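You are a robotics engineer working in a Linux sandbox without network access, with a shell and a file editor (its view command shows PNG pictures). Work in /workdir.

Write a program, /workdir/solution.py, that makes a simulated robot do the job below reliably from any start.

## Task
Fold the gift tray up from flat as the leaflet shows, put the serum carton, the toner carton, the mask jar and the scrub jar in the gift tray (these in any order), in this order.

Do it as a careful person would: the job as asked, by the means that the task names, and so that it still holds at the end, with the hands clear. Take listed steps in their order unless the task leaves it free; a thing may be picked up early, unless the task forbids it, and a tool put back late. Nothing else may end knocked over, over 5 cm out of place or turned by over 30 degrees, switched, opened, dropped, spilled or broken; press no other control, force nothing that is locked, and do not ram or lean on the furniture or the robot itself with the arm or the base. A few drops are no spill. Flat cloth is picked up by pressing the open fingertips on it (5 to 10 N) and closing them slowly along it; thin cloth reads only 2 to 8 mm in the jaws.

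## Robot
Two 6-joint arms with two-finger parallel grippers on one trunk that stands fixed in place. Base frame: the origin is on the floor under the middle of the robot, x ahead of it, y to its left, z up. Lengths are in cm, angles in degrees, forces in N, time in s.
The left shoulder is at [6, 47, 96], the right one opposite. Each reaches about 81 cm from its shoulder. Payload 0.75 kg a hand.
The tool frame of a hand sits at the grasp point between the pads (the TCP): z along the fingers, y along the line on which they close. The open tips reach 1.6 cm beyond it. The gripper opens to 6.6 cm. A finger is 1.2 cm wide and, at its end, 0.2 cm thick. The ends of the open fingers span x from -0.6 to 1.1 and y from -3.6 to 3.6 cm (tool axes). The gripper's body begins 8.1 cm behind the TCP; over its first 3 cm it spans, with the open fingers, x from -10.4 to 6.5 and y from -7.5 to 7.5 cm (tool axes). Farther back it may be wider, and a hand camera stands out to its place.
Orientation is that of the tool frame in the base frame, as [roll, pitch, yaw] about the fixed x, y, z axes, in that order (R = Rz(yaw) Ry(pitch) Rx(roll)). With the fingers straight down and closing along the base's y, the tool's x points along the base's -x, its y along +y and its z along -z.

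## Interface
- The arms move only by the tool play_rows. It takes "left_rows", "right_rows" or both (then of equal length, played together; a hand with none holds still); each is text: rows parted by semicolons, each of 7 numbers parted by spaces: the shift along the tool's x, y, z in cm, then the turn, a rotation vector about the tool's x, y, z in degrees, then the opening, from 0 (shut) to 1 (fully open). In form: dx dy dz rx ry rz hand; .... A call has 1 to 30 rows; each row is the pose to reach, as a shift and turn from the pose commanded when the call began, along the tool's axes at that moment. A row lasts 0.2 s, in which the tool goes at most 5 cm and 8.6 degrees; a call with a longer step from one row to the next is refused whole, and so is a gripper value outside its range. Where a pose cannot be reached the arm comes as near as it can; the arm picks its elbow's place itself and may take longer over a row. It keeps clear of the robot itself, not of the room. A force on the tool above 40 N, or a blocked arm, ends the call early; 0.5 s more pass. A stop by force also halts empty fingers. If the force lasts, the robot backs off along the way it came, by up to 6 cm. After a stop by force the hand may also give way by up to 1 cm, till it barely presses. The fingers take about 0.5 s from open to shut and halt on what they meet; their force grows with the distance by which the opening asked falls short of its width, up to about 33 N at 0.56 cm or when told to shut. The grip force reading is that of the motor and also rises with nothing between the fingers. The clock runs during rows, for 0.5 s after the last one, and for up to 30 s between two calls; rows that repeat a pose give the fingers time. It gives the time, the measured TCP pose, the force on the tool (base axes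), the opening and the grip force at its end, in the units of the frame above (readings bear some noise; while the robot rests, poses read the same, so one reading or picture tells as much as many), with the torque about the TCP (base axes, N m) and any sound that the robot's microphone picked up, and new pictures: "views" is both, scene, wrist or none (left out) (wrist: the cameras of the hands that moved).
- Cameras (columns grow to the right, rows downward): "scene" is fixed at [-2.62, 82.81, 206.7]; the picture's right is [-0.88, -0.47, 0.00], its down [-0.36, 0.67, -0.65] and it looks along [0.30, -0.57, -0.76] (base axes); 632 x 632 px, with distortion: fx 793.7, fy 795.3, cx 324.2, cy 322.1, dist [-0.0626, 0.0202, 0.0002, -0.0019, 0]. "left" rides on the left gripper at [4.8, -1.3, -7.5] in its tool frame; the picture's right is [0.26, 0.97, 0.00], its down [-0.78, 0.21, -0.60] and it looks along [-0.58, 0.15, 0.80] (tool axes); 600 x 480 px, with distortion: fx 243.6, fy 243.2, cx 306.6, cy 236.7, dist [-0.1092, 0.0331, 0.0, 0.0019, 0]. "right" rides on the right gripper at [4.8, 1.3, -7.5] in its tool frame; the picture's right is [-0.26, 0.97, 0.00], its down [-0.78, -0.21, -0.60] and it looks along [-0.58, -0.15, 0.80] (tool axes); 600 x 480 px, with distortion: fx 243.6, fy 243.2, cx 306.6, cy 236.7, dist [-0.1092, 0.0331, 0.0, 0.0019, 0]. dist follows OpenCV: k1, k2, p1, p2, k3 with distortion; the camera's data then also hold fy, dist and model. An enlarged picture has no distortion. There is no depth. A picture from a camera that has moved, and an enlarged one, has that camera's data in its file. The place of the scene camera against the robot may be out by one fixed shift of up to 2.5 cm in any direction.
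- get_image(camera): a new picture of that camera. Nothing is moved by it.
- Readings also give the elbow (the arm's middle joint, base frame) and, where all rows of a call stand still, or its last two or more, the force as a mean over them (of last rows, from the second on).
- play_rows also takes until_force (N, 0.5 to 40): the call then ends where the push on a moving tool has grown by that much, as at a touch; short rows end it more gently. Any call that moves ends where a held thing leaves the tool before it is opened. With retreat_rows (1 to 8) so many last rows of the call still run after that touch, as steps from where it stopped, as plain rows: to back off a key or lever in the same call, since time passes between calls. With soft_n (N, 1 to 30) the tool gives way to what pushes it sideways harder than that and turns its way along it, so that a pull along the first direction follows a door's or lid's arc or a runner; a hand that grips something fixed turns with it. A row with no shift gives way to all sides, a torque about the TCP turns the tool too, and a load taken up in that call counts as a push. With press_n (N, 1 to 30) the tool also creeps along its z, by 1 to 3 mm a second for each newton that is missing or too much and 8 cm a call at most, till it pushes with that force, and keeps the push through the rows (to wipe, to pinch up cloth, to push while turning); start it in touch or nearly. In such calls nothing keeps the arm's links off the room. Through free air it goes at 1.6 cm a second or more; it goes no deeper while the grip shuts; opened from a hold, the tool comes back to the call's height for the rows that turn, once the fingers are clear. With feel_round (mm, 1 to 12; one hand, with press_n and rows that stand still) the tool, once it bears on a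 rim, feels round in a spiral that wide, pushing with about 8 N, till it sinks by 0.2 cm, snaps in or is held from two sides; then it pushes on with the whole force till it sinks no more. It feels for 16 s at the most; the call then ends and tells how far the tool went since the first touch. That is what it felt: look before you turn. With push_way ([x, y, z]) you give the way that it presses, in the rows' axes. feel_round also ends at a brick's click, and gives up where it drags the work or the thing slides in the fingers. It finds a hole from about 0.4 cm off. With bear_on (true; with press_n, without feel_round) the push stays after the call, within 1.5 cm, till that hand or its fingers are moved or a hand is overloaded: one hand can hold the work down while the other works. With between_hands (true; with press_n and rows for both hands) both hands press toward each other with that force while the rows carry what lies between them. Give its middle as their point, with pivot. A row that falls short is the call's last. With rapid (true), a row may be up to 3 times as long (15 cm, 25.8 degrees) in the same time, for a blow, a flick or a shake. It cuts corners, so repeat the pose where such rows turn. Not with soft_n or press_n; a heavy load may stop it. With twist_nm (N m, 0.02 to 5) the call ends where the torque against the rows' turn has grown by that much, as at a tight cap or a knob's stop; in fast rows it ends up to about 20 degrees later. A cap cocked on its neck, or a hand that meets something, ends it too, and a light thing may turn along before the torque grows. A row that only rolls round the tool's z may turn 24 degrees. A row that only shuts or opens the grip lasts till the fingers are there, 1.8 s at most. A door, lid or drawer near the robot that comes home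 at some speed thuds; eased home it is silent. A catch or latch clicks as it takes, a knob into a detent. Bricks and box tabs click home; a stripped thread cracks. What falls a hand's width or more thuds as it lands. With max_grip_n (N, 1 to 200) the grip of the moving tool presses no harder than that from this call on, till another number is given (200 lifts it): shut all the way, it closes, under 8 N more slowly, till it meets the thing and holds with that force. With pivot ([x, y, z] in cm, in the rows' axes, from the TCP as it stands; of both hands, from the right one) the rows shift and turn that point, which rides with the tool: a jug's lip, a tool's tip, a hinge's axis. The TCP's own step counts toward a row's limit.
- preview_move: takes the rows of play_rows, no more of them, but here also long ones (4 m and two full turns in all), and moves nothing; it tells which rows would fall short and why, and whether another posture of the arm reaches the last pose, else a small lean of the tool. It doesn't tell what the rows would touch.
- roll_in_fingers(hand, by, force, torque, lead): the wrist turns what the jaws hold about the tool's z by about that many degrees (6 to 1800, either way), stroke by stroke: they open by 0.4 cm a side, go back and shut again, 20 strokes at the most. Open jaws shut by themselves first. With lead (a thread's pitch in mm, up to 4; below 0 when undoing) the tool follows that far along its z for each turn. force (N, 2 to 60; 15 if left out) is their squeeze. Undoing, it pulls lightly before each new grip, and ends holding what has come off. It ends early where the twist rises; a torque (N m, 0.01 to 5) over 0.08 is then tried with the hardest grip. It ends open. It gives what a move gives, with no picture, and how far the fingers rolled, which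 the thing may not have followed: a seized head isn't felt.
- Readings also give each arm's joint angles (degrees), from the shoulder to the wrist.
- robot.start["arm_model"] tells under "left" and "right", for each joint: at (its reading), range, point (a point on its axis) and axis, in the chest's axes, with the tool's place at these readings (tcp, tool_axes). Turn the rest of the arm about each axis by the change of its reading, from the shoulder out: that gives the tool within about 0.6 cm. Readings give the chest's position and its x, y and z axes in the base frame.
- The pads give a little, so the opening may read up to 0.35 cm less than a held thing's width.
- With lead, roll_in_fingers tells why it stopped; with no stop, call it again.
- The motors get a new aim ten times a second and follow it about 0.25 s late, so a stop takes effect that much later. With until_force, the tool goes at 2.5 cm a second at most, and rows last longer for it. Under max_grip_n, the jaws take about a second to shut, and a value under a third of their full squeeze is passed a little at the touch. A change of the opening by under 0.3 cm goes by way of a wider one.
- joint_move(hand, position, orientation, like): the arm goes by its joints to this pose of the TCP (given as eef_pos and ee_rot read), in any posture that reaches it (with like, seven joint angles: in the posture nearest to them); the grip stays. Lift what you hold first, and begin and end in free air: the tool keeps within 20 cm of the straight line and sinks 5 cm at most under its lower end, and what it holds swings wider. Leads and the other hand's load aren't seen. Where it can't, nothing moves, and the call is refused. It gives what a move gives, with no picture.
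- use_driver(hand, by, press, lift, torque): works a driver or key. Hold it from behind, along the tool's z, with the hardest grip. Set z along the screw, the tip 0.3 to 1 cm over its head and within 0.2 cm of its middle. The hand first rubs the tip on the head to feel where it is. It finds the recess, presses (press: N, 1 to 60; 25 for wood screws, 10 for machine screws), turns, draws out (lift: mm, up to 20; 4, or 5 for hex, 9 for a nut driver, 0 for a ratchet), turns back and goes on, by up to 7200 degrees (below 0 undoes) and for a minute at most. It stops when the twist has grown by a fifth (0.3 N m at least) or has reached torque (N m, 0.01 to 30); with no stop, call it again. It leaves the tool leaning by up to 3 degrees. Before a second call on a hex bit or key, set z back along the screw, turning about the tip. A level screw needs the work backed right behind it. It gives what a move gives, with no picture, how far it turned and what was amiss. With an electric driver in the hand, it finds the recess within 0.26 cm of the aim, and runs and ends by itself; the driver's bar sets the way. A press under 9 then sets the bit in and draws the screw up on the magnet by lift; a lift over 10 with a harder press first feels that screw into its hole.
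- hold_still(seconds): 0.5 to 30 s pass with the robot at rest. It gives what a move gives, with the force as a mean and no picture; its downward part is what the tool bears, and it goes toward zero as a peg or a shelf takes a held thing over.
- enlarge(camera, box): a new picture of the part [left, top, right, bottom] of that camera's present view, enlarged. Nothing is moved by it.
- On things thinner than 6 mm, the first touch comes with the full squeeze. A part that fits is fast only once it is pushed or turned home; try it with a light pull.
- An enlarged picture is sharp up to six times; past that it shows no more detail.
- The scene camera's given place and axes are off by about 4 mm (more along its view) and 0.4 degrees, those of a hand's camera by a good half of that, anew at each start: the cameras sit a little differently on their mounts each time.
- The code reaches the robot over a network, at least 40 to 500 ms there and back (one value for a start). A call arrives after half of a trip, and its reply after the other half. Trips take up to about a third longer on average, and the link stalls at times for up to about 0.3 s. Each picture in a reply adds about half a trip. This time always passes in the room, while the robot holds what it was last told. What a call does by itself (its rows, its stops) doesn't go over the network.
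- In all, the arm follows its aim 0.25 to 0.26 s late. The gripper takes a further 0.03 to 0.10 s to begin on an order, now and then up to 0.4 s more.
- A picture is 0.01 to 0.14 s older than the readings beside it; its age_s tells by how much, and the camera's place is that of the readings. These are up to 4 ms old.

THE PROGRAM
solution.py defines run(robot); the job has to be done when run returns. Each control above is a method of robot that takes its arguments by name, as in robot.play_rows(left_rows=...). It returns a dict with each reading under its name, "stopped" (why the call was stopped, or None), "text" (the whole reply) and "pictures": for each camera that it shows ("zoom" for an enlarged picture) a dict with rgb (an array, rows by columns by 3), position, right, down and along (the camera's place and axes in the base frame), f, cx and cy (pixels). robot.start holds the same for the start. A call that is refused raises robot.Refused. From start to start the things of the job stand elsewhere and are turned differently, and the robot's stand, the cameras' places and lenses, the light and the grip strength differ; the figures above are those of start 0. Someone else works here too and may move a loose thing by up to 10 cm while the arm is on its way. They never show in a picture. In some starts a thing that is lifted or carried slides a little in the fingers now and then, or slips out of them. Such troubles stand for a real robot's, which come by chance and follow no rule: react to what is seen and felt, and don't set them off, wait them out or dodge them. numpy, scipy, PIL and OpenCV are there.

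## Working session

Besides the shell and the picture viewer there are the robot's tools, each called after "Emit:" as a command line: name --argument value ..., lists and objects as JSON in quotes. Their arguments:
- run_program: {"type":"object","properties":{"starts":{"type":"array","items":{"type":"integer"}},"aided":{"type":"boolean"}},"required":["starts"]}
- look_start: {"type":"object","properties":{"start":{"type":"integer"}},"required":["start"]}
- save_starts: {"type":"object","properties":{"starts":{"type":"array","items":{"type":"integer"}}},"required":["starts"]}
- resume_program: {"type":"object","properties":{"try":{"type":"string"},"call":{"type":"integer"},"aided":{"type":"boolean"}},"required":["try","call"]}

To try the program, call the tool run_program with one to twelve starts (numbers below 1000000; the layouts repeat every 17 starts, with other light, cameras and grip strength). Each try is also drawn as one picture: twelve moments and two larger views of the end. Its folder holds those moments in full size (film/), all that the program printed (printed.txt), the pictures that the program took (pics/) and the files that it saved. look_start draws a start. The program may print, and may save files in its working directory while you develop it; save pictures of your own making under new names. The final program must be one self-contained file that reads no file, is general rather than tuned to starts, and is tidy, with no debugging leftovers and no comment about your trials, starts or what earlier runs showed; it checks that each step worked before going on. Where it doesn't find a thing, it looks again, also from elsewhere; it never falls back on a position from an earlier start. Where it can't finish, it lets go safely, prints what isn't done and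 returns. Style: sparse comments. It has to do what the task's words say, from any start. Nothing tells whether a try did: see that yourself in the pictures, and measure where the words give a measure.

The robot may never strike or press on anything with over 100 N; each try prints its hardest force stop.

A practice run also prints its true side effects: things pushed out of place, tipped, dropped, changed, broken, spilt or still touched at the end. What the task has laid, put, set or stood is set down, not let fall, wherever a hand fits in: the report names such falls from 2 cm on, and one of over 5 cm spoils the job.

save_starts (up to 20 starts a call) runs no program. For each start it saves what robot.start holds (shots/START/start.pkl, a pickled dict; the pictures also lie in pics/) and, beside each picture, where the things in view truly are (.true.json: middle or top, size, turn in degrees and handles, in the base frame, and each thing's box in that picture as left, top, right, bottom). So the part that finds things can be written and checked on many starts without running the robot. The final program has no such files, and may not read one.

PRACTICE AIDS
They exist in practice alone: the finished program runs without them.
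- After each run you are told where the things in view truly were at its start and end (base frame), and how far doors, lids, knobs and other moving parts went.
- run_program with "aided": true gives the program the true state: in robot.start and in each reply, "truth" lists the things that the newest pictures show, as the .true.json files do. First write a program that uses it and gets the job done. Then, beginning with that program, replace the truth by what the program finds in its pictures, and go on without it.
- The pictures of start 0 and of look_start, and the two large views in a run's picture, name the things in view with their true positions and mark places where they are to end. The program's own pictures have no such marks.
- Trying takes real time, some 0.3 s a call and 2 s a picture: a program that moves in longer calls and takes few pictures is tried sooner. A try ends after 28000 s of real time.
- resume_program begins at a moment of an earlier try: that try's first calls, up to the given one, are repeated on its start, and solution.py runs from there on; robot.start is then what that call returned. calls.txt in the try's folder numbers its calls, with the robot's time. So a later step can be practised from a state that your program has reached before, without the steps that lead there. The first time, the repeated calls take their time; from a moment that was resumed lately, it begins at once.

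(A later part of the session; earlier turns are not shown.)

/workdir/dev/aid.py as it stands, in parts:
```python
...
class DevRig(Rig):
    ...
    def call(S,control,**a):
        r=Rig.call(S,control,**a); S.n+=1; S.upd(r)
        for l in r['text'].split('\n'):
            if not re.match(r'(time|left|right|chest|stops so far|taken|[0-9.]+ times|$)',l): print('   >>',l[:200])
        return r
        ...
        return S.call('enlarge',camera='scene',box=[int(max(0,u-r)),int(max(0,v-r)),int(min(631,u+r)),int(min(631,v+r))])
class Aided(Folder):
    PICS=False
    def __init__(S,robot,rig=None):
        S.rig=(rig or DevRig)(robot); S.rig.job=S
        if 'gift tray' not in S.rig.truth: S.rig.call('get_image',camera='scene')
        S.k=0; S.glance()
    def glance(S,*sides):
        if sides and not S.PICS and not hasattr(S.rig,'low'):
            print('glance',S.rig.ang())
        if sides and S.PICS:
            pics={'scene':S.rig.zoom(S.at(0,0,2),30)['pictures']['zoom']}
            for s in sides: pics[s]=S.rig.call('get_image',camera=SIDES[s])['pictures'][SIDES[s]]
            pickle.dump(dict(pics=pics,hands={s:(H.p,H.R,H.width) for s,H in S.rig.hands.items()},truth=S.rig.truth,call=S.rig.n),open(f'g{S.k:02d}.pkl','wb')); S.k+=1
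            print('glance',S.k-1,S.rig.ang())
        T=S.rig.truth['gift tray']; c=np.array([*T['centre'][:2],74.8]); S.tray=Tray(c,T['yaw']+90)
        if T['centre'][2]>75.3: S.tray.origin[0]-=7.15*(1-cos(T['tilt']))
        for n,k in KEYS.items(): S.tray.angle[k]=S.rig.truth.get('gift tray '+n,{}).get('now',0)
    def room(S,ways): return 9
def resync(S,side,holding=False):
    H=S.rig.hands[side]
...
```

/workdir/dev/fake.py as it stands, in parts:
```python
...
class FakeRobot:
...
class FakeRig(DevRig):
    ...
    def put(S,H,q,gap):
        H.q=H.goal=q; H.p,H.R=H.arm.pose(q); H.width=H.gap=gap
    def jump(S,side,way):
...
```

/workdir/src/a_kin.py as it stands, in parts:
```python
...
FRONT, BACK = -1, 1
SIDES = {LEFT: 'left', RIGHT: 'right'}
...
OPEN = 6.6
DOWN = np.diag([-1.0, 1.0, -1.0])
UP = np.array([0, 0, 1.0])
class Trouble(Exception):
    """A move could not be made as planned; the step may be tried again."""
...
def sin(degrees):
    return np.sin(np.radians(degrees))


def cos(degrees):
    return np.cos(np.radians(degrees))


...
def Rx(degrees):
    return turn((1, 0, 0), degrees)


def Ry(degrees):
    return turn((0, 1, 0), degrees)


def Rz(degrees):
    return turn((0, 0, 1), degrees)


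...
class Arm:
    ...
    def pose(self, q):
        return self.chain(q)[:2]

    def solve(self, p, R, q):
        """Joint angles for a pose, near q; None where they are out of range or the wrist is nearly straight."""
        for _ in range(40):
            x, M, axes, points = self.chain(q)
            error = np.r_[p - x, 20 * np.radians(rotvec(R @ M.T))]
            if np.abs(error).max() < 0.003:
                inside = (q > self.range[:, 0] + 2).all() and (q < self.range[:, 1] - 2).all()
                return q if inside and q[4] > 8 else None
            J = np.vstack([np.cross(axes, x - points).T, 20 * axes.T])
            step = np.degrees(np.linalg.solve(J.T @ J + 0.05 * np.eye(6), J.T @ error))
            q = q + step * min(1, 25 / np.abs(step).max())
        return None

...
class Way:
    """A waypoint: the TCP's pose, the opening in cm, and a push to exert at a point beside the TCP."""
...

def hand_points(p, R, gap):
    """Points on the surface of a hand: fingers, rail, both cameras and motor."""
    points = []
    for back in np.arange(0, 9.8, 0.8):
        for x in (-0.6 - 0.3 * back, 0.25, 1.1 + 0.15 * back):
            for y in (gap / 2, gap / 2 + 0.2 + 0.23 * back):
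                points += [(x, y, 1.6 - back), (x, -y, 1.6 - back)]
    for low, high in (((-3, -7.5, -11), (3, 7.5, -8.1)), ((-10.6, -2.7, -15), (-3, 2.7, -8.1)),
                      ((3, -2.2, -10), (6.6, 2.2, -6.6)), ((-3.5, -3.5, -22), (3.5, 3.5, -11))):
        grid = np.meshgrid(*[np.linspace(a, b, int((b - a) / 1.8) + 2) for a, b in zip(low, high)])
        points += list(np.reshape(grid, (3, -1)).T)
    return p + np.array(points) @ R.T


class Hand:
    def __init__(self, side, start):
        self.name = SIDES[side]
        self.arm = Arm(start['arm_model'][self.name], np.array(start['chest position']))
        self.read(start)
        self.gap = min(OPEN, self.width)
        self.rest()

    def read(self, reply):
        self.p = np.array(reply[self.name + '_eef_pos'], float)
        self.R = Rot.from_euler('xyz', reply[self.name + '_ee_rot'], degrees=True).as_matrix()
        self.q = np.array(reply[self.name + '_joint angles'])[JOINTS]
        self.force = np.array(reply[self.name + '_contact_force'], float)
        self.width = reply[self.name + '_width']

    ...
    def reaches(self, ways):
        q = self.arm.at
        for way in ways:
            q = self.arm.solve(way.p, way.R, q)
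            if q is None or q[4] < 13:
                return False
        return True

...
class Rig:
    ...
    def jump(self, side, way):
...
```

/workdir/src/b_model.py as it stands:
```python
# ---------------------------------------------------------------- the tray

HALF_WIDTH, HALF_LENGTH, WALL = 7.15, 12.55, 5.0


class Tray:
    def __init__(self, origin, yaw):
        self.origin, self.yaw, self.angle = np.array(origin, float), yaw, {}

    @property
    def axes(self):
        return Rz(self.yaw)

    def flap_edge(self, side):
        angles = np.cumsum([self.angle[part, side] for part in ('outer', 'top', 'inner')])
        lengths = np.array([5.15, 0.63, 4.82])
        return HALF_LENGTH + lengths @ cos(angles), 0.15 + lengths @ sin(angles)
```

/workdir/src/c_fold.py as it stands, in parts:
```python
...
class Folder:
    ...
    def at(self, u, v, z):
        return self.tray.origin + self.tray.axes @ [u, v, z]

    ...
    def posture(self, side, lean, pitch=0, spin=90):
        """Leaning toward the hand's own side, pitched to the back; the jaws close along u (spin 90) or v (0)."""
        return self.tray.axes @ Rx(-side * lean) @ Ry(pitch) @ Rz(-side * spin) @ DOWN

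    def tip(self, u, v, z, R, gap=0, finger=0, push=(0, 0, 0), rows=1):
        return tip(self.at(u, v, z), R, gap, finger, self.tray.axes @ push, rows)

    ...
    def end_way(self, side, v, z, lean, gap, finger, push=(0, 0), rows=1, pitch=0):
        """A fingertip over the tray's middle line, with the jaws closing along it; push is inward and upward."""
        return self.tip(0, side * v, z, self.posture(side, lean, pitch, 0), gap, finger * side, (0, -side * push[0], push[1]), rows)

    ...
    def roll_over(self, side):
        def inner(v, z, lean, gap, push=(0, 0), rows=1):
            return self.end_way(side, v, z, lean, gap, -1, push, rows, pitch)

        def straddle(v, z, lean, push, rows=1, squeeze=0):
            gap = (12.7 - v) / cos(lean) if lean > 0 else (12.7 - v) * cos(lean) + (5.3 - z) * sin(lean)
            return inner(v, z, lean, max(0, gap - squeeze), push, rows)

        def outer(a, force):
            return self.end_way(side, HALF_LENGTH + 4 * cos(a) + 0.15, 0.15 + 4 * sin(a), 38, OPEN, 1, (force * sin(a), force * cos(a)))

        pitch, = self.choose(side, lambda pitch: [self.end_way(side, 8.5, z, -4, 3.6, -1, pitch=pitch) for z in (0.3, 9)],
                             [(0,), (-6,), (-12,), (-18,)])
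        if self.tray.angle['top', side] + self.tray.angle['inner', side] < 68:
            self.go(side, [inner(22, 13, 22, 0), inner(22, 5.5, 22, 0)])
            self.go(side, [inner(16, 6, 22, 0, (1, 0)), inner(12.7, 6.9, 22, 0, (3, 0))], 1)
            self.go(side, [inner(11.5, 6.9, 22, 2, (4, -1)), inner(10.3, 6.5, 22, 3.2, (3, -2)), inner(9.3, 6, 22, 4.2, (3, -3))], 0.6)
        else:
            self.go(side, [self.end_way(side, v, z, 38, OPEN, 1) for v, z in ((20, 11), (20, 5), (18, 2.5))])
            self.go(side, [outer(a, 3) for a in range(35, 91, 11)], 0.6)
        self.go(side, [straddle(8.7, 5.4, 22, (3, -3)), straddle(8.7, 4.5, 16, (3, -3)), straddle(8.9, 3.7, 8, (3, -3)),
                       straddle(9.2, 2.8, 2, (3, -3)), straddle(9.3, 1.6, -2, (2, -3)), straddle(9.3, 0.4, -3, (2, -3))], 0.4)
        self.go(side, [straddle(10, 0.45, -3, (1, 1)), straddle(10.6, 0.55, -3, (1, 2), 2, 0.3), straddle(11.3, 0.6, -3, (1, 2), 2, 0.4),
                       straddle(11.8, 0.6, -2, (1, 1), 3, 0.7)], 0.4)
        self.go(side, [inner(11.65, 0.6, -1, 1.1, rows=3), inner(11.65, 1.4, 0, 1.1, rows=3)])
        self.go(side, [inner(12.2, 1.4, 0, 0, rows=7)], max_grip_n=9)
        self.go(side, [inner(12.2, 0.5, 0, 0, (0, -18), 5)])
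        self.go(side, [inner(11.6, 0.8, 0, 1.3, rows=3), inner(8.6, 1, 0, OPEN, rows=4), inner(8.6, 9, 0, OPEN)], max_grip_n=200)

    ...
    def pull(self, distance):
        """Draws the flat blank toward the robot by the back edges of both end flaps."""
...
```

```bash
cd /workdir; python3 - <<'E'
s=open('src/c_fold.py').read()
old=s[s.index("        if self.tray.angle['top', side] + self.tray.angle['inner', side] < 68:"):s.index("        else:\n            self.go(side, [self.end_way(side, v, z, 38")]
new='''        if self.tray.angle['top', side] + self.tray.angle['inner', side] < 80:
            start = max(self.tray.flap_edge(side)[0], HALF_LENGTH + WALL * cos(self.tray.angle['outer', side])) + 1.8
            self.go(side, [inner(start, 13, 22, 3), inner(start, 5.8, 22, 3)])
            self.go(side, [inner(16, 6, 22, 5), inner(12.7, 6.9, 22, OPEN, (1, 0))], 1)
            self.go(side, [inner(11, 6.8, 22, OPEN, (1, -1)), inner(9.6, 6.3, 22, OPEN, (1, -1)), inner(8.8, 5.7, 22, OPEN, (1, -1))], 0.6)
'''
s=s.replace(old,new)
s=s.replace("straddle(8.7, 5.4, 22, (3, -3)), straddle(8.7, 4.5","straddle(8.7, 5.4, 22, (3, -3), 3), straddle(8.7, 4.5")
open('src/c_fold.py','w').write(s)
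E
cat >> src/b_model.py <<'E'

class Thing:
    """A carton, a jar or a wall, as a box or an upright cylinder."""

    def __init__(self, name, size, centre=None, yaw=0):
        self.name, self.size, self.centre, self.yaw = name, np.array(size, float), centre, yaw
        self.round = 'jar' in name
        self.packed = False

    def moved(self, centre, yaw):
        return Thing(self.name, self.size, centre, yaw)

    def distance(self, points):
        local = np.abs((points - self.centre) @ Rz(self.yaw))
        if self.round:
            local = np.c_[np.hypot(local[:, 0], local[:, 1]), np.zeros(len(local)), local[:, 2]]
        beyond = local - self.size / 2
        return np.linalg.norm(np.maximum(beyond, 0), axis=1) + np.minimum(beyond.max(axis=1), 0)

    def outline(self):
        if self.round:
            flat = [(cos(a), sin(a), 0) for a in range(0, 360, 30)]
        else:
            flat = [(x, y, 0) for x in np.linspace(-1, 1, 7) for y in (-1, 1)]
        return self.centre + (flat * self.size / 2) @ Rz(self.yaw).T

E
cat > src/d_pack.py <<'E'

# ---------------------------------------------------------------- moving the goods

CARRY, HOVER = 7.0, 4.5


class Grip:
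    """A hand's posture at a thing. Pitch is about the closing line and stays the same while the thing is held."""

    def __init__(self, centre, azimuth, pitch, roll):
        self.centre, self.azimuth, self.pitch, self.roll = centre, azimuth, pitch, roll

    def way(self, height, gap, rows=1):
        frame = Rz(self.azimuth) @ Rx(self.roll)
        rise = max(0.55, 0.2 + abs(self.roll) / 22) + min(height, HOVER)
        p = self.centre + frame @ UP * rise + UP * max(0, height - HOVER)
        return Way(p, frame @ Ry(self.pitch) @ DOWN, gap, rows=rows)


class Packer:
    def obstacles(self, but=None):
        things = [thing for thing in self.goods if thing is not but and thing.centre is not None]
        return things + (self.tray.walls() if self.tray.angle.get(('wall', FRONT), 0) > 45 else [])

    def room(self, ways, things=None):
        """How near the hand comes to anything at the waypoints."""
        things = self.goods if things is None else things
        points = np.vstack([hand_points(way.p, way.R, way.gap) for way in ways])
        points = points[points[:, 2] < self.tray.origin[2] + 8]
        return min([thing.distance(points).min() for thing in things if thing.centre is not None and len(points)] + [3])

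    def best_grip(self, side, thing, centre, azimuths, pitch, rolls, gap):
        """The most upright grip at this place that the hand reaches with room to spare, and its cost."""
        hand, best, things = self.rig.hands[side], (np.inf, None), self.obstacles(thing)
        for roll in rolls:
            for azimuth, cost in azimuths:
                cost += abs(roll) / 4
                grip = Grip(centre, azimuth, pitch, roll)
                ways = [grip.way(height, gap) for height in (CARRY, HOVER, 2, 0)]
                if cost >= best[0] or not hand.arm.spans(ways[0]) or not hand.arm.spans(ways[-1]):
                    continue
                cost += 12 * max(0, 0.9 - self.room(ways, things))
                if cost < best[0] and hand.reaches([ways[0], ways[-1]]):
                    best = cost, grip
        return best

    def plan_transfer(self, thing, places):
        """The hand and its grips to take a thing to the cheapest of the places, given as (centre, yaw, cost)."""
        best = np.inf, None
        turns = range(0, 360, 20) if thing.round else (0, 180)
        for side in SIDES:
            for pitch in (0, -10, 10, -20, 20, -30, 30, -40, 40):
                cost = abs(pitch) / 12
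                if cost >= best[0]:
                    continue
                more, pick = self.best_grip(side, thing, thing.centre, [(thing.yaw + a, abs(sin((thing.yaw + a) / 2))) for a in turns],
                                            pitch, [0] if thing.round else [0, -7, 7, -14, 14, -21, 21, -28, 28], OPEN)
                for centre, yaw, extra in places:
                    if cost + more + extra >= best[0]:
                        continue
                    last, put = self.best_grip(side, thing, centre, [(yaw + a, abs(sin((yaw + a - pick.azimuth) / 2))) for a in turns],
                                               pitch, [0, -6, 6, -12, 12], thing.size[1] + 1)
                    if cost + more + extra + last < best[0]:
                        best = cost + more + extra + last, (side, pick, put)
        return best

    def travel(self, side, way, **options):
        """Goes to a pose by even turns of the joints, without sinking on the way."""
        hand = self.rig.hands[side]
        q = hand.arm.solve(way.p, way.R, hand.arm.at)
        if q is None:
            raise Trouble(f'the {hand.name} hand cannot reach {np.round(way.p, 1)}')
        z, ways = hand.arm.pose(hand.goal)[0][2], []
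        parts = int(np.abs(q - hand.goal).max() / 20) + 1
        for f in np.arange(1, parts + 1) / parts:
            p, R = hand.arm.pose(hand.goal + (q - hand.goal) * f)
            ways.append(Way([*p[:2], max(p[2], z + (way.p[2] - z) * f)], R, way.gap))
        self.go(side, ways, 3, **options)

    def stand_by(self, side):
        self.travel(side, self.tip(-2, side * 27, 20, self.posture(side, 10), OPEN))

    def transfer(self, thing, places):
        """Takes a thing to one of the places and sets it down there."""
        for _ in range(4):
            plan = self.plan_transfer(thing, places)[1]
            if not plan:
                raise Trouble(f'no way to move the {thing.name}')
            side, pick, put = plan
            was = thing.moved(thing.centre, thing.yaw)
            self.travel(side, pick.way(CARRY + 3, OPEN))
            self.go(side, [pick.way(HOVER, OPEN)])
            self.inspect(side, thing)
            swing = 0 if thing.round else (thing.yaw - was.yaw + 90) % 180 - 90
            if np.linalg.norm(thing.centre - was.centre) < 2 and abs(swing) < 12:
                break
            self.go(side, [pick.way(CARRY + 3, OPEN)])
        else:
            raise Trouble(f'the {thing.name} keeps moving')
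        pick.centre, pick.azimuth = thing.centre, pick.azimuth + swing
        hand, width = self.rig.hands[side], thing.size[1]
        self.go(side, [pick.way(HOVER - 0.5, OPEN), pick.way(0, OPEN)], 1.2)
        self.go(side, [pick.way(0, 0, 5), pick.way(0, 0, 2)])
        if not width - 0.6 < hand.width < width + 0.9:
            raise Trouble(f'the {thing.name} is not in the jaws')
        self.go(side, [pick.way(HOVER, 0), pick.way(CARRY, 0)], 1.5, carrying=True)
        self.travel(side, put.way(CARRY, 0), carrying=True)
        self.go(side, [put.way(HOVER, 0), put.way(1.5, 0)], 1.2, carrying=True)
        self.go(side, [put.way(-0.2, 0)], 0.5, carrying=True)
        gap = hand.width + 1.1
        self.go(side, [put.way(-0.2, gap), put.way(-0.2, gap, 3), put.way(HOVER, gap), put.way(CARRY + 3, gap)], 1.5)
        thing.centre, thing.yaw = put.centre, put.azimuth
        return side

    def in_the_way(self, thing, pull):
        u, v, _ = np.abs(np.array([self.local(p) + [pull / 2, 0, 0] for p in thing.outline()])).T
        u -= pull / 2
        return any(((u < a) & (v < b)).any() for a, b in ((17, 13), (14.5, 21), (9.5, 29.5)))

    def parking(self, thing, pull):
        """Free places on the board that the folding leaves alone."""
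        places, others = [], self.obstacles(thing)
        for u in np.arange(-12, 18.1, 1.5):
            for v in np.arange(-33, 33.1, 1.5):
                for yaw in (0,) if thing.round else (0, 45, 90, 135):
                    there = thing.moved(self.board.origin + self.board.axes @ [u, v, thing.size[2] / 2], self.board.yaw + yaw)
                    if abs(v) < 15 or there.centre[0] < 29 or self.in_the_way(there, pull + 0.8):
                        continue
                    space = min(other.distance(there.outline()).min() for other in others)
                    if space > 2.5:
                        far = np.linalg.norm(there.centre - thing.centre) / 12 + max(0, there.centre[0] - 52) / 4
                        places.append((there.centre, there.yaw, far + max(0, 5 - space)))
        return sorted(places, key=lambda place: place[2])[:12]

    def slots(self, thing):
        spots = [(-2.5, 0), (3.3, 0)] if thing.round else [(0.4, 7.3), (0.4, -7.3)]
        places = [(self.at(u, v, 0.3 + thing.size[2] / 2), self.tray.yaw, 0) for u, v in spots]
        packed = [other for other in self.goods if other.packed]
        return [place for place in places if all(other.distance(place[0][None])[0] > 1 for other in packed)]
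E
python3 - <<'E'
s=open('/workdir/src/b_model.py').read()
s=s.replace("""        return HALF_LENGTH + lengths @ cos(angles), 0.15 + lengths @ sin(angles)
""","""        return HALF_LENGTH + lengths @ cos(angles), 0.15 + lengths @ sin(angles)

    def walls(self):
        boxes = [((sign * HALF_WIDTH, 0, 2.6), (0.4, 25, 5.2)) for sign in (-1, 1)]
        boxes += [((0, sign * 12.2, 2.7), (14.4, 1, 5.4)) for sign in (-1, 1)]
        return [Thing('wall', size, self.origin + self.axes @ centre, self.yaw) for centre, size in boxes]
""")
open('/workdir/src/b_model.py','w').write(s)
s=open('/workdir/src/a_kin.py').read()
s=s.replace('''    def solve(self, p, R, q):''','''    def spans(self, way):
        """Whether the wrist is within reach and the hand clear of the robot's stand."""
        return np.linalg.norm(way.p - 20 * way.R[:, 2] - self.point[1]) < 61 and min(way.p[0], way.p[0] - 15 * way.R[0, 2]) > 24

    def solve(self, p, R, q):''')
old=s[s.index("def hand_points"):s.index("class Hand:")]
new='''BODY = np.vstack([np.reshape(np.meshgrid(*[np.linspace(a, b, int((b - a) / 1.8) + 2) for a, b in zip(low, high)]), (3, -1)).T
                  for low, high in (((-3, -7.5, -11), (3, 7.5, -8.1)), ((-10.6, -2.7, -15), (-3, 2.7, -8.1)),
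                                    ((3, -2.2, -10), (6.6, 2.2, -6.6)), ((-3.5, -3.5, -22), (3.5, 3.5, -11)))])
FINGER = np.array([(x, y, 1.6 - back) for back in np.arange(0, 9.8, 0.8)
                   for x in (-0.6 - 0.3 * back, 0.25, 1.1 + 0.15 * back) for y in (0, 0.2 + 0.23 * back)])


def hand_points(p, R, gap):
    """Points on the surface of a hand: fingers, rail, cameras and motor."""
    finger = FINGER + [0, gap / 2, 0]
    return p + np.vstack([BODY, finger, finger * [1, -1, 1]]) @ R.T


'''
s=s.replace(old,new)
open('/workdir/src/a_kin.py','w').write(s)
s=open('/workdir/dev/aid.py').read()
s=s.replace("class Aided(Folder):","class Aided(Folder,Packer):")
s=s.replace("        S.k=0; S.glance()\n","""        S.goods=[Thing(n,(4.5,4.5,4) if 'jar' in n else (10,3.5,3.5)) for n in ('serum carton','toner carton','mask jar','scrub jar')]
        S.k=0; S.glance(); S.board=Tray(S.tray.origin,S.tray.yaw)
    def inspect(S,side,thing):
        r=S.rig.call('get_image',camera=SIDES[side])
        if 'pictures' in r: pickle.dump(dict(pics={side:r['pictures'][SIDES[side]]},hands={s:(H.p,H.R,H.width) for s,H in S.rig.hands.items()},truth=S.rig.truth,call=S.rig.n,name=thing.name),open(f'i{S.k:02d}.pkl','wb')); S.k+=1
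        S.glance()
""")
s=s.replace("    def room(S,ways): return 9\n","""        for g in S.goods:
            t=S.rig.truth.get(g.name)
            if t: g.centre=np.array([*t['centre'][:2],74.8+g.size[2]/2]); g.yaw=0 if g.round else t['yaw']
""")
open('/workdir/dev/aid.py','w').write(s)
E
sed -i 's#src/c_fold.py#src/c_fold.py src/d_pack.py#' mk2 kk
cat > dev/k3.py <<'E'
print=builtins.print
import time
def trial(i):
    r=FakeRobot(i); S=Aided(r,FakeRig); S.glance=lambda *a: None; S.inspect=lambda *a: None
    for s in SIDES: S.rig.jump(s,S.tip(0,s*17,20,S.posture(s,10)))
    x=S.tray.origin[0]; pull=np.clip(x-40,4.6,8.85) if x>42.5 else 0
    print(i,S.tray.origin[:2],pull)
    def go(g,places,what):
        t=time.time(); c,p=S.plan_transfer(g,places); t=time.time()-t
        if not p: print('   ',what,g.name,'NONE',len(places)); return
        side,a,b=p
        print(f'    {what} {g.name:13s} {SIDES[side]:5s} cost {c:4.1f} from {a.centre[:2]} az {a.azimuth%360:3.0f} pitch {a.pitch} roll {a.roll} to {S.local(b.centre)[:2]} az {b.azimuth%360:3.0f} roll {b.roll} t={t:.1f}')
        try: S.transfer(g,places); S.stand_by(side)
        except Trouble as e: print('        TROUBLE',e)
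    for g in S.goods:
        if g.centre is not None and S.in_the_way(g,pull): go(g,S.parking(g,pull),'park')
    S.tray.origin[0]-=pull-2; S.tray.angle['wall',FRONT]=90
    order=sorted(S.goods,key=lambda g:(not g.round, (g.centre[1]*S.tray.origin[1]>0) if g.centre is not None else 0))
    for g in order:
        if g.centre is not None: go(g,S.slots(g),'pack'); g.packed=True
for i in eval(sys.argv[1]): trial(i)
E
cat src/a_kin.py src/b_model.py src/c_fold.py src/d_pack.py dev/res7.py dev/aid.py dev/fake.py dev/k3.py > /tmp/k3.py; time python3 /tmp/k3.py "range(17)"
```

```text
0 [51.9  1.5] 8.85
    park serum carton  left  cost  3.1 from [58.6 28.6] az 354 pitch 0 roll 7 to [-7.5 31.5] az   0 roll 0 t=0.5
        TROUBLE the serum carton is not in the jaws
    park scrub jar     right cost  0.7 from [ 41.6 -23.2] az   0 pitch 0 roll 0 to [-10.5 -33. ] az   0 roll 0 t=0.2
        TROUBLE the scrub jar is not in the jaws
    pack scrub jar     right cost  0.8 from [ 41.6 -23.2] az   0 pitch -10 roll 0 to [-2.5  0. ] az   0 roll 0 t=0.6
        TROUBLE the scrub jar is not in the jaws
    pack mask jar      left  cost  0.0 from [57.6 35.8] az   0 pitch 0 roll 0 to [-2.5  0. ] az   0 roll 0 t=0.1
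        TROUBLE the mask jar is not in the jaws
    pack toner carton  right cost  3.8 from [ 66.9 -30.9] az 321 pitch -20 roll 0 to [ 0.4 -7.3] az   0 roll -6 t=0.7
        TROUBLE the toner carton is not in the jaws
    pack serum carton  left  cost  1.9 from [58.6 28.6] az 354 pitch 0 roll 7 to [0.4 7.3] az   0 roll 0 t=0.4
        TROUBLE the serum carton is not in the jaws
1 [45.1  3.4] 5.100000000000001
    park scrub jar     right cost  0.7 from [ 34.1 -22.1] az   0 pitch 0 roll 0 to [-12. -33.] az   1 roll 0 t=0.2
        TROUBLE the scrub jar is not in the jaws
    pack scrub jar     right cost  0.8 from [ 34.1 -22.1] az   0 pitch -10 roll 0 to [-2.5 -0. ] az   1 roll 0 t=1.4
        TROUBLE the scrub jar is not in the jaws
    pack mask jar      left  cost  0.0 from [46.7 41.1] az   0 pitch 0 roll 0 to [-2.5 -0. ] az   1 roll 0 t=0.2
        TROUBLE the mask jar is not in the jaws
    pack toner carton  right cost  1.2 from [ 59.5 -27.9] az 284 pitch 0 roll 0 to [ 0.4 -7.3] az   1 roll 0 t=0.3
        TROUBLE the toner carton is not in the jaws
    pack serum carton  left  cost  0.8 from [58.5 36.5] az 314 pitch 0 roll 0 to [0.4 7.3] az   1 roll 0 t=0.1
        TROUBLE the serum carton is not in the jaws
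2 [50.   5.8] 8.85
    pack scrub jar     right cost  2.3 from [ 38.5 -29.7] az   0 pitch -10 roll 0 to [-2.5  0. ] az   0 roll 6 t=2.2
        TROUBLE the scrub jar is not in the jaws
    pack mask jar      left  cost  0.0 from [52.9 42.6] az   0 pitch 0 roll 0 to [-2.5  0. ] az   0 roll 0 t=0.2
        TROUBLE the mask jar is not in the jaws
    pack toner carton  right cost  0.4 from [ 62.3 -28.4] az 335 pitch 0 roll 0 to [ 0.4 -7.3] az   0 roll 0 t=0.2
        TROUBLE the toner carton is not in the jaws
    pack serum carton  left  cost  0.4 from [64.5 36.3] az 335 pitch 0 roll 0 to [0.4 7.3] az   0 roll 0 t=0.1
        TROUBLE the serum carton is not in the jaws
3 [50.  -3.4] 8.85
    park serum carton  left  cost  8.1 from [67.  19.8] az  68 pitch 0 roll -21 to [ 3.  31.5] az 359 roll 0 t=0.7
        TROUBLE the serum carton is not in the jaws
    park toner carton  right cost  1.8 from [ 61.5 -32.8] az 302 pitch 0 roll 0 to [  3.  -31.5] az 359 roll 0 t=0.5
        TROUBLE the toner carton is not in the jaws
    park scrub jar     right cost  0.3 from [ 37.4 -32.6] az   0 pitch 0 roll 0 to [-12. -33.] az 359 roll 0 t=0.4
        TROUBLE the scrub jar is not in the jaws
    pack mask jar      left  cost  0.8 from [41.1 29.2] az   0 pitch -10 roll 0 to [-2.5  0. ] az 359 roll 0 t=1.2
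        TROUBLE the mask jar is not in the jaws
    pack scrub jar     right cost  0.0 from [ 37.4 -32.6] az   0 pitch 0 roll 0 to [-2.5  0. ] az 359 roll 0 t=0.5
        TROUBLE the scrub jar is not in the jaws
    pack serum carton  left  cost  6.4 from [67.  19.8] az  68 pitch 0 roll -21 to [0.4 7.3] az 359 roll 0 t=0.6
        TROUBLE the serum carton is not in the jaws
    pack toner carton  right cost  1.0 from [ 61.5 -32.8] az 302 pitch 0 roll 0 to [ 0.4 -7.3] az 359 roll 0 t=0.3
        TROUBLE the toner carton is not in the jaws
4 [39.2  6.1] 0
    park toner carton  right cost  1.2 from [ 32.  -27.8] az  68 pitch 0 roll 0 to [ -9. -33.] az   2 roll 0 t=0.3
        TROUBLE the toner carton is not in the jaws
    park scrub jar     right cost  3.9 from [57.7 -3.8] az  20 pitch -30 roll 0 to [ 12. -24.] az  22 roll 0 t=0.7
        TROUBLE the scrub jar is not in the jaws
    pack scrub jar     right cost  3.0 from [57.7 -3.8] az  40 pitch -30 roll 0 to [3.3 0. ] az  22 roll 0 t=0.7
        TROUBLE the scrub jar is not in the jaws
    pack mask jar      left  cost  0.0 from [55.9 26.7] az   0 pitch 0 roll 0 to [-2.5 -0. ] az   2 roll 0 t=0.2
        TROUBLE the mask jar is not in the jaws
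    pack toner carton  right cost  1.1 from [ 32.  -27.8] az  68 pitch 0 roll 0 to [ 0.4 -7.3] az   2 roll 0 t=0.3
        TROUBLE the toner carton is not in the jaws
    pack serum carton  left  cost  1.3 from [29.  41.6] az  84 pitch 0 roll 0 to [0.4 7.3] az   2 roll 0 t=0.2
        TROUBLE the serum carton is not in the jaws
5 [39.6 -3.1] 0
    park toner carton  right cost  3.2 from [ 56.2 -12.9] az 276 pitch 10 roll 0 to [ 13.5 -27. ] az 269 roll 0 t=0.6
        TROUBLE the toner carton is not in the jaws
    park scrub jar     right cost  0.1 from [ 43.4 -34.9] az   0 pitch 0 roll 0 to [  4.5 -33. ] az 359 roll 0 t=0.3
        TROUBLE the scrub jar is not in the jaws
    pack mask jar      left  cost  0.8 from [52.8 22.7] az   0 pitch -10 roll 0 to [-2.5  0. ] az 359 roll 0 t=1.5
        TROUBLE the mask jar is not in the jaws
    pack scrub jar     right cost  0.0 from [ 43.4 -34.9] az   0 pitch 0 roll 0 to [-2.5  0. ] az 359 roll 0 t=0.4
        TROUBLE the scrub jar is not in the jaws
    pack serum carton  left  cost  0.0 from [40.7 34.6] az 357 pitch 0 roll 0 to [0.4 7.3] az 359 roll 0 t=0.1
        TROUBLE the serum carton is not in the jaws
    pack toner carton  right cost  2.8 from [ 56.2 -12.9] az 276 pitch 10 roll 0 to [ 0.4 -7.3] az 359 roll 0 t=0.7
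        TROUBLE the toner carton is not in the jaws
6 [46.1 -2.9] 6.100000000000001
    park serum carton  left  cost  2.1 from [55.9 25.2] az  85 pitch 0 roll 0 to [ 9. 33.] az 137 roll 0 t=0.4
        TROUBLE the serum carton is not in the jaws
    park toner carton  right cost  6.9 from [ 63.  -16.7] az  83 pitch -40 roll 0 to [ 12. -27.] az  92 roll 0 t=1.7
        TROUBLE the toner carton is not in the jaws
    park mask jar      left  cost  0.5 from [43.8 24.1] az   0 pitch 0 roll 0 to [-1.5 33. ] az   2 roll 0 t=0.3
        TROUBLE the mask jar is not in the jaws
    pack mask jar      left  cost  0.9 from [43.8 24.1] az   0 pitch -10 roll 0 to [-2.5 -0. ] az   2 roll 0 t=1.6
        TROUBLE the mask jar is not in the jaws
    pack scrub jar     right cost  0.0 from [ 50.7 -37.8] az   0 pitch 0 roll 0 to [-2.5 -0. ] az   2 roll 0 t=0.3
        TROUBLE the scrub jar is not in the jaws
    pack serum carton  left  cost  1.3 from [55.9 25.2] az  85 pitch 0 roll 0 to [0.4 7.3] az   2 roll 0 t=0.2
        TROUBLE the serum carton is not in the jaws
    pack toner carton  right cost  6.2 from [ 63.  -16.7] az  83 pitch -20 roll -7 to [0.4 7.3] az   2 roll 6 t=1.1
        TROUBLE the toner carton is not in the jaws
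7 [38.6 -2.1] 0
    park scrub jar     right cost  0.1 from [ 52.5 -24.9] az   0 pitch 0 roll 0 to [ 13.5 -24. ] az   0 roll 0 t=0.3
        TROUBLE the scrub jar is not in the jaws
    pack mask jar      left  cost  0.0 from [48.2 32.8] az   0 pitch 0 roll 0 to [-2.5  0. ] az   0 roll 0 t=0.1
        TROUBLE the mask jar is not in the jaws
    pack scrub jar     right cost  0.0 from [ 52.5 -24.9] az   0 pitch 0 roll 0 to [-2.5  0. ] az   0 roll 0 t=0.3
        TROUBLE the scrub jar is not in the jaws
    pack serum carton  left  cost  0.5 from [33.  35.6] az  27 pitch 0 roll 0 to [0.4 7.3] az   0 roll 0 t=0.1
        TROUBLE the serum carton is not in the jaws
    pack toner carton  right cost  0.7 from [ 47.7 -38.5] az 317 pitch 0 roll 0 to [ 0.4 -7.3] az   0 roll 0 t=0.2
        TROUBLE the toner carton is not in the jaws
8 [39.5  7. ] 0
    park mask jar      left  cost  0.3 from [41.7 36.9] az   0 pitch 0 roll 0 to [ 1.5 33. ] az   0 roll 0 t=0.1
        TROUBLE the mask jar is not in the jaws
    park scrub jar     right cost  4.9 from [57.3 -3.8] az  20 pitch -30 roll 0 to [  7.5 -33. ] az   0 roll 0 t=1.0
        TROUBLE the scrub jar is not in the jaws
    pack scrub jar     right cost  3.0 from [57.3 -3.8] az  40 pitch -30 roll 0 to [3.3 0. ] az  20 roll 0 t=0.6
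        TROUBLE the scrub jar is not in the jaws
    pack mask jar      left  cost  0.0 from [41.7 36.9] az   0 pitch 0 roll 0 to [-2.5  0. ] az   0 roll 0 t=0.1
        TROUBLE the mask jar is not in the jaws
    pack toner carton  right cost  1.0 from [ 57.5 -18.8] az  60 pitch 0 roll 0 to [ 0.4 -7.3] az   0 roll 0 t=0.3
        TROUBLE the toner carton is not in the jaws
    pack serum carton  left  cost  0.0 from [54.2 44.7] az 359 pitch 0 roll 0 to [0.4 7.3] az   0 roll 0 t=0.1
        TROUBLE the serum carton is not in the jaws
9 [ 40.9 -10.8] 0
    park toner carton  right cost  4.1 from [ 57.3 -13.1] az  77 pitch -10 roll 0 to [ 12. -27.] az  92 roll 0 t=0.8
        TROUBLE the toner carton is not in the jaws
    park mask jar      left  cost  0.7 from [27.7 11.8] az   0 pitch 0 roll 0 to [-10.5  31.5] az   2 roll 0 t=0.2
        TROUBLE the mask jar is not in the jaws
    pack mask jar      right cost  1.7 from [27.7 11.8] az  60 pitch -10 roll 0 to [-2.5  0. ] az  22 roll 0 t=3.6
        TROUBLE the mask jar is not in the jaws
    pack scrub jar     right cost  0.0 from [ 28.  -43.3] az   0 pitch 0 roll 0 to [-2.5  0. ] az   2 roll 0 t=0.4
        TROUBLE the scrub jar is not in the jaws
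    pack serum carton  left  cost  5.1 from [49.4 23.9] az  82 pitch -20 roll 0 to [0.4 7.3] az   2 roll 0 t=0.9
        TROUBLE the serum carton is not in the jaws
    pack toner carton  right cost  2.7 from [ 57.3 -13.1] az  77 pitch -10 roll 0 to [ 0.4 -7.3] az   2 roll 0 t=0.8
        TROUBLE the toner carton is not in the jaws
10 [39.9  2.4] 0
    park toner carton  right cost  1.4 from [ 57.2 -19.3] az 288 pitch 0 roll 0 to [ 12. -27.] az 269 roll 0 t=0.4
        TROUBLE the toner carton is not in the jaws
    park scrub jar     right cost  5.1 from [57.8 -2.9] az  20 pitch -30 roll 0 to [ 12.  -31.5] az  39 roll 0 t=1.0
        TROUBLE the scrub jar is not in the jaws
    pack scrub jar     right cost  3.4 from [57.8 -2.9] az  60 pitch -30 roll 0 to [3.3 0. ] az  19 roll 0 t=0.9
        TROUBLE the scrub jar is not in the jaws
    pack mask jar      left  cost  0.0 from [49.6 43.4] az   0 pitch 0 roll 0 to [-2.5  0. ] az 359 roll 0 t=0.3
        TROUBLE the mask jar is not in the jaws
    pack toner carton  right cost  1.2 from [ 57.2 -19.3] az 288 pitch 0 roll 0 to [ 0.4 -7.3] az 359 roll 0 t=0.2
        TROUBLE the toner carton is not in the jaws
    pack serum carton  left  cost  0.4 from [32.2 40.6] az 338 pitch 0 roll 0 to [0.4 7.3] az 359 roll 0 t=0.1
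        TROUBLE the serum carton is not in the jaws
11 [40.8 -5.7] 0
    park serum carton  left  cost  3.4 from [58.  13.9] az  62 pitch 0 roll -7 to [12. 27.] az  92 roll 0 t=0.6
        TROUBLE the serum carton is not in the jaws
    park toner carton  right cost  1.3 from [ 55.6 -31.4] az 353 pitch 0 roll 0 to [ 12. -27.] az 272 roll 0 t=0.4
        TROUBLE the toner carton is not in the jaws
    park scrub jar     right cost  0.4 from [ 44.8 -34. ] az   0 pitch 0 roll 0 to [  3. -33.] az   2 roll 0 t=0.4
        TROUBLE the scrub jar is not in the jaws
    pack mask jar      left  cost  2.4 from [30.9 31. ] az   0 pitch -10 roll 0 to [-2.5 -0. ] az   2 roll -6 t=1.8
        TROUBLE the mask jar is not in the jaws
    pack scrub jar     right cost  0.0 from [ 44.8 -34. ] az   0 pitch 0 roll 0 to [-2.5 -0. ] az   2 roll 0 t=0.3
        TROUBLE the scrub jar is not in the jaws
    pack serum carton  left  cost  2.8 from [58.  13.9] az  62 pitch 0 roll -7 to [0.4 7.3] az   2 roll 0 t=0.3
        TROUBLE the serum carton is not in the jaws
    pack toner carton  right cost  0.1 from [ 55.6 -31.4] az 353 pitch 0 roll 0 to [ 0.4 -7.3] az   2 roll 0 t=0.3
        TROUBLE the toner carton is not in the jaws
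12 [39.4  7.7] 0
    park mask jar      left  cost  1.5 from [54.9 24.8] az   0 pitch 0 roll 0 to [ 9. 33.] az   1 roll 0 t=0.4
        TROUBLE the mask jar is not in the jaws
    pack scrub jar     right cost  2.7 from [ 31.9 -29.3] az   0 pitch -30 roll 0 to [ 3.3 -0. ] az  21 roll 0 t=2.8
        TROUBLE the scrub jar is not in the jaws
    pack mask jar      left  cost  0.0 from [54.9 24.8] az   0 pitch 0 roll 0 to [-2.5 -0. ] az   1 roll 0 t=0.2
        TROUBLE the mask jar is not in the jaws
    pack toner carton  right cost  0.1 from [ 53.9 -24.5] az   9 pitch 0 roll 0 to [ 0.4 -7.3] az   1 roll 0 t=0.2
        TROUBLE the toner carton is not in the jaws
    pack serum carton  left  cost  1.1 from [57.1 38. ] az  66 pitch 0 roll 0 to [0.4 7.3] az   1 roll 0 t=0.2
        TROUBLE the serum carton is not in the jaws
13 [39. -5.] 0
    park toner carton  left  cost  6.1 from [57.4 -1.2] az 312 pitch -40 roll 0 to [16.5 18. ] az 271 roll 0 t=0.8
        TROUBLE the toner carton is not in the jaws
    park scrub jar     right cost  0.4 from [ 31.5 -32. ] az   0 pitch 0 roll 0 to [-10.5 -31.5] az   1 roll 0 t=0.3
        TROUBLE the scrub jar is not in the jaws
    pack mask jar      left  cost  0.8 from [30.1 36.4] az   0 pitch -10 roll 0 to [-2.5 -0. ] az   1 roll 0 t=1.3
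        TROUBLE the mask jar is not in the jaws
    pack scrub jar     right cost  0.0 from [ 31.5 -32. ] az   0 pitch 0 roll 0 to [-2.5 -0. ] az   1 roll 0 t=0.4
        TROUBLE the scrub jar is not in the jaws
    pack serum carton  left  cost  0.6 from [43.3 32. ] az 325 pitch 0 roll 0 to [0.4 7.3] az   1 roll 0 t=0.1
        TROUBLE the serum carton is not in the jaws
    pack toner carton  right cost  7.8 from [57.4 -1.2] az 312 pitch 0 roll 28 to [ 0.4 -7.3] az   1 roll 0 t=0.8
        TROUBLE the toner carton is not in the jaws
14 [45.8 -4.2] 5.799999999999997
    park mask jar      left  cost  0.2 from [48.1 26.3] az   0 pitch 0 roll 0 to [ 3. 33.] az   2 roll 0 t=0.2
        TROUBLE the mask jar is not in the jaws
    park scrub jar     right cost  0.2 from [ 35.3 -34.9] az   0 pitch 0 roll 0 to [-12. -33.] az   2 roll 0 t=0.2
        TROUBLE the scrub jar is not in the jaws
    pack mask jar      left  cost  0.9 from [48.1 26.3] az   0 pitch -10 roll 0 to [-2.5 -0. ] az   2 roll 0 t=0.9
        TROUBLE the mask jar is not in the jaws
    pack scrub jar     right cost  0.0 from [ 35.3 -34.9] az   0 pitch 0 roll 0 to [-2.5 -0. ] az   2 roll 0 t=0.4
        TROUBLE the scrub jar is not in the jaws
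    pack serum carton  left  cost  0.7 from [60.1 27.7] az  41 pitch 0 roll 0 to [0.4 7.3] az   2 roll 0 t=0.1
        TROUBLE the serum carton is not in the jaws
    pack toner carton  right cost  1.0 from [ 61.4 -34. ] az 302 pitch 0 roll 0 to [ 0.4 -7.3] az   2 roll 0 t=0.4
        TROUBLE the toner carton is not in the jaws
15 [46.1  6.9] 6.100000000000001
    park toner carton  right cost  1.1 from [ 49.9 -23.4] az 297 pitch 0 roll 0 to [  4.5 -31.5] az 359 roll 0 t=0.5
        TROUBLE the toner carton is not in the jaws
    park scrub jar     right cost  3.8 from [ 62.2 -13.6] az  20 pitch -20 roll 0 to [ 12. -24.] az  19 roll 0 t=0.5
        TROUBLE the scrub jar is not in the jaws
    pack scrub jar     right cost  2.7 from [ 62.2 -13.6] az   0 pitch -30 roll 0 to [3.3 0. ] az  19 roll 0 t=1.4
        TROUBLE the scrub jar is not in the jaws
    pack mask jar      left  cost  0.8 from [63.6 28.7] az   0 pitch -10 roll 0 to [-2.5  0. ] az 359 roll 0 t=0.2
        TROUBLE the mask jar is not in the jaws
    pack toner carton  right cost  1.0 from [ 49.9 -23.4] az 297 pitch 0 roll 0 to [ 0.4 -7.3] az 359 roll 0 t=0.3
        TROUBLE the toner carton is not in the jaws
    pack serum carton  left  cost  1.4 from [48.4 44.5] az  86 pitch 0 roll 0 to [0.4 7.3] az 359 roll 0 t=0.1
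        TROUBLE the serum carton is not in the jaws
16 [43.8 -9.3] 4.6
    park mask jar      left  cost  0.2 from [31.8 21.2] az   0 pitch 0 roll 0 to [-12.  33.] az   1 roll 0 t=0.2
        TROUBLE the mask jar is not in the jaws
    pack mask jar      left  cost  4.2 from [31.8 21.2] az   0 pitch -30 roll 0 to [ 3.3 -0. ] az 341 roll -6 t=2.8
        TROUBLE the mask jar is not in the jaws
    pack scrub jar     right cost  0.0 from [ 61.  -40.9] az   0 pitch 0 roll 0 to [-2.5  0. ] az   1 roll 0 t=0.3
        TROUBLE the scrub jar is not in the jaws
    pack serum carton  left  cost  1.5 from [41.3 32.9] az   3 pitch -10 roll 0 to [0.4 7.3] az   1 roll 0 t=0.3
        TROUBLE the serum carton is not in the jaws
    pack toner carton  right cost  1.4 from [ 60.9 -30.5] az 272 pitch 0 roll 0 to [0.4 7.3] az   1 roll 0 t=0.4
        TROUBLE the toner carton is not in the jaws
real	2m44.576s
user	2m41.929s
sys	0m0.303s
```

```bash
cd /workdir; python3 - <<'E'
s=open('src/d_pack.py').read()
s=s.replace("""        points = points[points[:, 2] < self.tray.origin[2] + 8]
        return min([thing.distance(points).min() for thing in things if thing.centre is not None and len(points)] + [3])
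""","""        low = min((way.p + BODY @ way.R.T)[:, 2].min() for way in ways) - self.tray.origin[2] - 1
        points = points[points[:, 2] < self.tray.origin[2] + 8]
        return min([thing.distance(points).min() for thing in things if thing.centre is not None and len(points)] + [3, low])
""")
s=s.replace("(0, -10, 10, -20, 20, -30, 30, -40, 40)","(0, -10, 10, -20, 20, -28, 28, -35, 35, -42, 42)")
old=s[s.index("    def in_the_way"):s.index("    def parking")]
new='''    def in_the_way(self, thing, pull, margin=0):
        """Whether a thing lies where the card or the fingers will go, the blank being drawn forward by pull."""
        u, v, _ = np.array([self.local(p) for p in thing.outline()]).T
        zones = ((-16, 17, 13), (-14, 14.5, 20.5), (-8.5, 10, 25.5), (-4.5, 6.5, 29))
        if pull:
            zones = [(front - pull, back - pull, half) for front, back, half in zones] + [(-12.5, 12.5, 19), (-8, 11, 25)]
        return any(((u > front - margin) & (u < back + margin) & (abs(v) < half + margin)).any() for front, back, half in zones)

'''
s=s.replace(old,new).replace("self.in_the_way(there, pull + 0.8)","self.in_the_way(there, pull, 1)")
open('src/d_pack.py','w').write(s)
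s=open('dev/fake.py').read()
s=s.replace("H.width=H.gap=gap","H.gap=gap; H.width=gap if gap>0.1 else getattr(S,'held',0)")
open('dev/fake.py','w').write(s)
s=open('dev/k3.py').read()
s=s.replace("        try: S.transfer","        S.rig.held=g.size[1]; FakeRig.low={}\n        try: S.transfer").replace("S.stand_by(side)\n","S.stand_by(side); print('          low',np.min(list(FakeRig.low.values()),0))\n")
s=s.replace("    x=S.tray","    for s in SIDES: S.stand_by(s)\n    x=S.tray")
open('dev/k3.py','w').write(s)
E
cat src/a_kin.py src/b_model.py src/c_fold.py src/d_pack.py dev/res7.py dev/aid.py dev/fake.py dev/k3.py > /tmp/k3.py; (python3 /tmp/k3.py "range(9)" > /tmp/a.txt & python3 /tmp/k3.py "range(9,17)" > /tmp/b.txt; wait); cat /tmp/a.txt /tmp/b.txt | python3 -c "
import sys,re
t=sys.stdin.read().replace('\n          low',' low')
for l in t.split('\n'):
    m=re.search(r'cost +([\d.]+).*low\s*\[\s*([\d.]+)\s+([\d.]+)\s+([\d.]+)',l)
    if not m or float(m[1])>3 or float(m[2])<4 or float(m[3])<14 or 'park' in l: print(re.sub(' +',' ',l))
"
```

```text
0 [51.9 1.5] 8.85
 park scrub jar right cost 0.7 from [ 41.6 -23.2] az 0 pitch 0 roll 0 to [-10.5 -33. ] az 0 roll 0 t=0.4 low [34.5 40.7 34.8]
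 pack toner carton right cost 3.8 from [ 66.9 -30.9] az 321 pitch -20 roll 0 to [ 0.4 -7.3] az 0 roll -6 t=1.0 low [18.9 57.4 35.2]
1 [45.1 3.4] 5.100000000000001
 park scrub jar right cost 0.5 from [ 34.1 -22.1] az 0 pitch 0 roll 0 to [-12. -31.5] az 1 roll 0 t=0.3 low [34.6 34.6 27. ]
2 [50. 5.8] 8.85
3 [50. -3.4] 8.85
 park toner carton right cost 1.5 from [ 61.5 -32.8] az 302 pitch 0 roll 0 to [ 3. -33.] az 314 roll 0 t=0.5 low [35.5 52.4 43.8]
 park scrub jar right cost 0.3 from [ 37.4 -32.6] az 0 pitch 0 roll 0 to [-12. -33.] az 359 roll 0 t=0.4 low [35.6 34.4 30.8]
 pack serum carton left cost 6.4 from [67. 19.8] az 68 pitch 0 roll -21 to [0.4 7.3] az 359 roll 0 t=0.5 low [20.1 55.7 37. ]
4 [39.2 6.1] 0
 park scrub jar right cost 4.1 from [57.7 -3.8] az 20 pitch -28 roll 0 to [ 13.5 -24. ] az 22 roll 0 t=0.7 low [26.8 21.9 32.5]
 pack scrub jar right cost 1.0 from [ 53.5 -17.4] az 2 pitch -10 roll 0 to [-2.5 -0. ] az 22 roll 0 t=1.6
 TROUBLE the right hand cannot reach [38.7 6. 87.6]
 pack mask jar left cost 0.0 from [55.9 26.7] az 0 pitch 0 roll 0 to [-2.5 -0. ] az 2 roll 0 t=0.3 low [ 0.1 61.3 30.2]
5 [39.6 -3.1] 0
 park toner carton right cost 3.2 from [ 56.2 -12.9] az 276 pitch 10 roll 0 to [ 13.5 -27. ] az 269 roll 0 t=0.4 low [28. 51. 33.4]
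6 [46.1 -2.9] 6.100000000000001
 park serum carton left cost 1.4 from [55.9 25.2] az 85 pitch 0 roll 0 to [ 7.5 31.5] az 92 roll 0 t=0.3 low [35.4 56.1 39.4]
 park mask jar left cost 0.5 from [43.8 24.1] az 0 pitch 0 roll 0 to [-1.5 33. ] az 2 roll 0 t=0.2 low [35.4 43.8 36.6]
 pack toner carton right cost 6.2 from [ 63. -16.7] az 83 pitch -20 roll -7 to [ 0.4 -7.3] az 2 roll -6 t=0.9 low [18.9 47.4 32.2]
7 [38.6 -2.1] 0
8 [39.5 7. ] 0
 park mask jar left cost 0.3 from [41.7 36.9] az 0 pitch 0 roll 0 to [ 1.5 33. ] az 0 roll 0 t=0.2 low [35.8 37.2 33.6]
 park scrub jar right cost 4.7 from [57.3 -3.8] az 20 pitch -28 roll 0 to [ 7.5 -33. ] az 0 roll 0 t=1.1 low [26.9 19.4 33.6]
 pack scrub jar right cost 2.3 from [ 47. -26.] az 0 pitch -10 roll 0 to [-2.5 0. ] az 0 roll 6 t=2.4
 TROUBLE the right hand cannot reach [39. 7. 77.4]
 pack mask jar left cost 0.0 from [41. 40.] az 0 pitch 0 roll 0 to [-2.5 0. ] az 0 roll 0 t=0.2 low [ 0. 37.5 30.8]
9 [ 40.9 -10.8] 0
 park toner carton right cost 4.1 from [ 57.3 -13.1] az 77 pitch -10 roll 0 to [ 10.5 -30. ] az 47 roll 0 t=1.1 low [19.8 40.2 34.2]
 pack mask jar right cost 1.7 from [27.7 11.8] az 60 pitch -10 roll 0 to [-2.5 0. ] az 22 roll 0 t=5.3 low [ 0. 42.7 18.8]
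 pack serum carton left cost 5.1 from [49.4 23.9] az 82 pitch -20 roll 0 to [0.4 7.3] az 2 roll 0 t=1.0 low [19.9 68.1 32.7]
10 [39.9 2.4] 0
 park toner carton right cost 1.6 from [ 57.2 -19.3] az 288 pitch 0 roll 0 to [ 13.5 -27. ] az 269 roll 0 t=0.7 low [34.2 59.5 33.7]
 park scrub jar right cost 5.4 from [57.8 -2.9] az 40 pitch -28 roll 0 to [ 4.5 -33. ] az 59 roll 0 t=0.9 low [23.1 22. 33.3]
 pack scrub jar right cost 0.0 from [ 43.8 -30.7] az 359 pitch 0 roll 0 to [-2.5 0. ] az 359 roll 0 t=0.4
 TROUBLE the right hand cannot reach [39.4 2.4 87.6]
 pack mask jar left cost 0.0 from [49.6 43.4] az 0 pitch 0 roll 0 to [-2.5 0. ] az 359 roll 0 t=0.2 low [ 0. 47.5 32.8]
11 [40.8 -5.7] 0
 park serum carton left cost 3.6 from [58. 13.9] az 62 pitch 0 roll -7 to [13.5 27. ] az 92 roll 0 t=0.7 low [33.2 62.9 34.1]
 park toner carton right cost 1.6 from [ 55.6 -31.4] az 353 pitch 0 roll 0 to [ 12. -33.] az 47 roll 0 t=0.6 low [35.2 54.2 34.1]
 park scrub jar right cost 0.5 from [ 44.8 -34. ] az 0 pitch 0 roll 0 to [ -0. -33.] az 2 roll 0 t=0.4 low [35.7 38.6 34.1]
12 [39.4 7.7] 0
 park mask jar left cost 1.4 from [54.9 24.8] az 0 pitch 0 roll 0 to [ 9. 31.5] az 1 roll 0 t=0.2 low [31.1 45.7 33.2]
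 pack scrub jar right cost 3.2 from [ 31.9 -29.3] az 0 pitch 0 roll 0 to [-2.5 -0. ] az 341 roll 12 t=3.5 low [15.3 32.8 25.3]
13 [39. -5.] 0
 park toner carton left cost 6.8 from [57.4 -1.2] az 312 pitch -42 roll 0 to [18. 19.5] az 271 roll 0 t=1.2 low [24. 25.4 32.8]
 park scrub jar right cost 0.3 from [ 31.5 -32. ] az 0 pitch 0 roll 0 to [ -7.5 -30. ] az 1 roll 0 t=0.4 low [35.2 29.4 24.9]
 pack mask jar left cost 0.8 from [30.1 36.4] az 0 pitch -10 roll 0 to [-2.5 -0. ] az 1 roll 0 t=1.2
 TROUBLE the left hand cannot reach [38.5 -5. 87.6]
 pack scrub jar right cost 0.0 from [ 32. -35.1] az 1 pitch 0 roll 0 to [-2.5 -0. ] az 1 roll 0 t=0.4 low [ 0. 29.9 25.4]
 pack toner carton NONE 1
14 [45.8 -4.2] 5.799999999999997
 pack mask jar left cost 0.9 from [48.1 26.3] az 0 pitch -10 roll 0 to [-2.5 -0. ] az 2 roll 0 t=1.3
 TROUBLE the left hand cannot reach [39.5 -4.3 87.6]
 pack scrub jar right cost 0.0 from [ 35.3 -34.9] az 0 pitch 0 roll 0 to [-2.5 -0. ] az 2 roll 0 t=0.5 low [ 0. 33.1 28.7]
15 [46.1 6.9] 6.100000000000001
 park toner carton right cost 0.9 from [ 49.9 -23.4] az 297 pitch 0 roll 0 to [ 4.5 -31.5] az 269 roll 0 t=0.7 low [35.8 55.2 39.9]
16 [43.8 -9.3] 4.6
 pack mask jar left cost 4.2 from [31.8 21.2] az 0 pitch -28 roll 0 to [ 3.3 -0. ] az 321 roll 0 t=3.7 low [14.4 25.8 18.4]
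```

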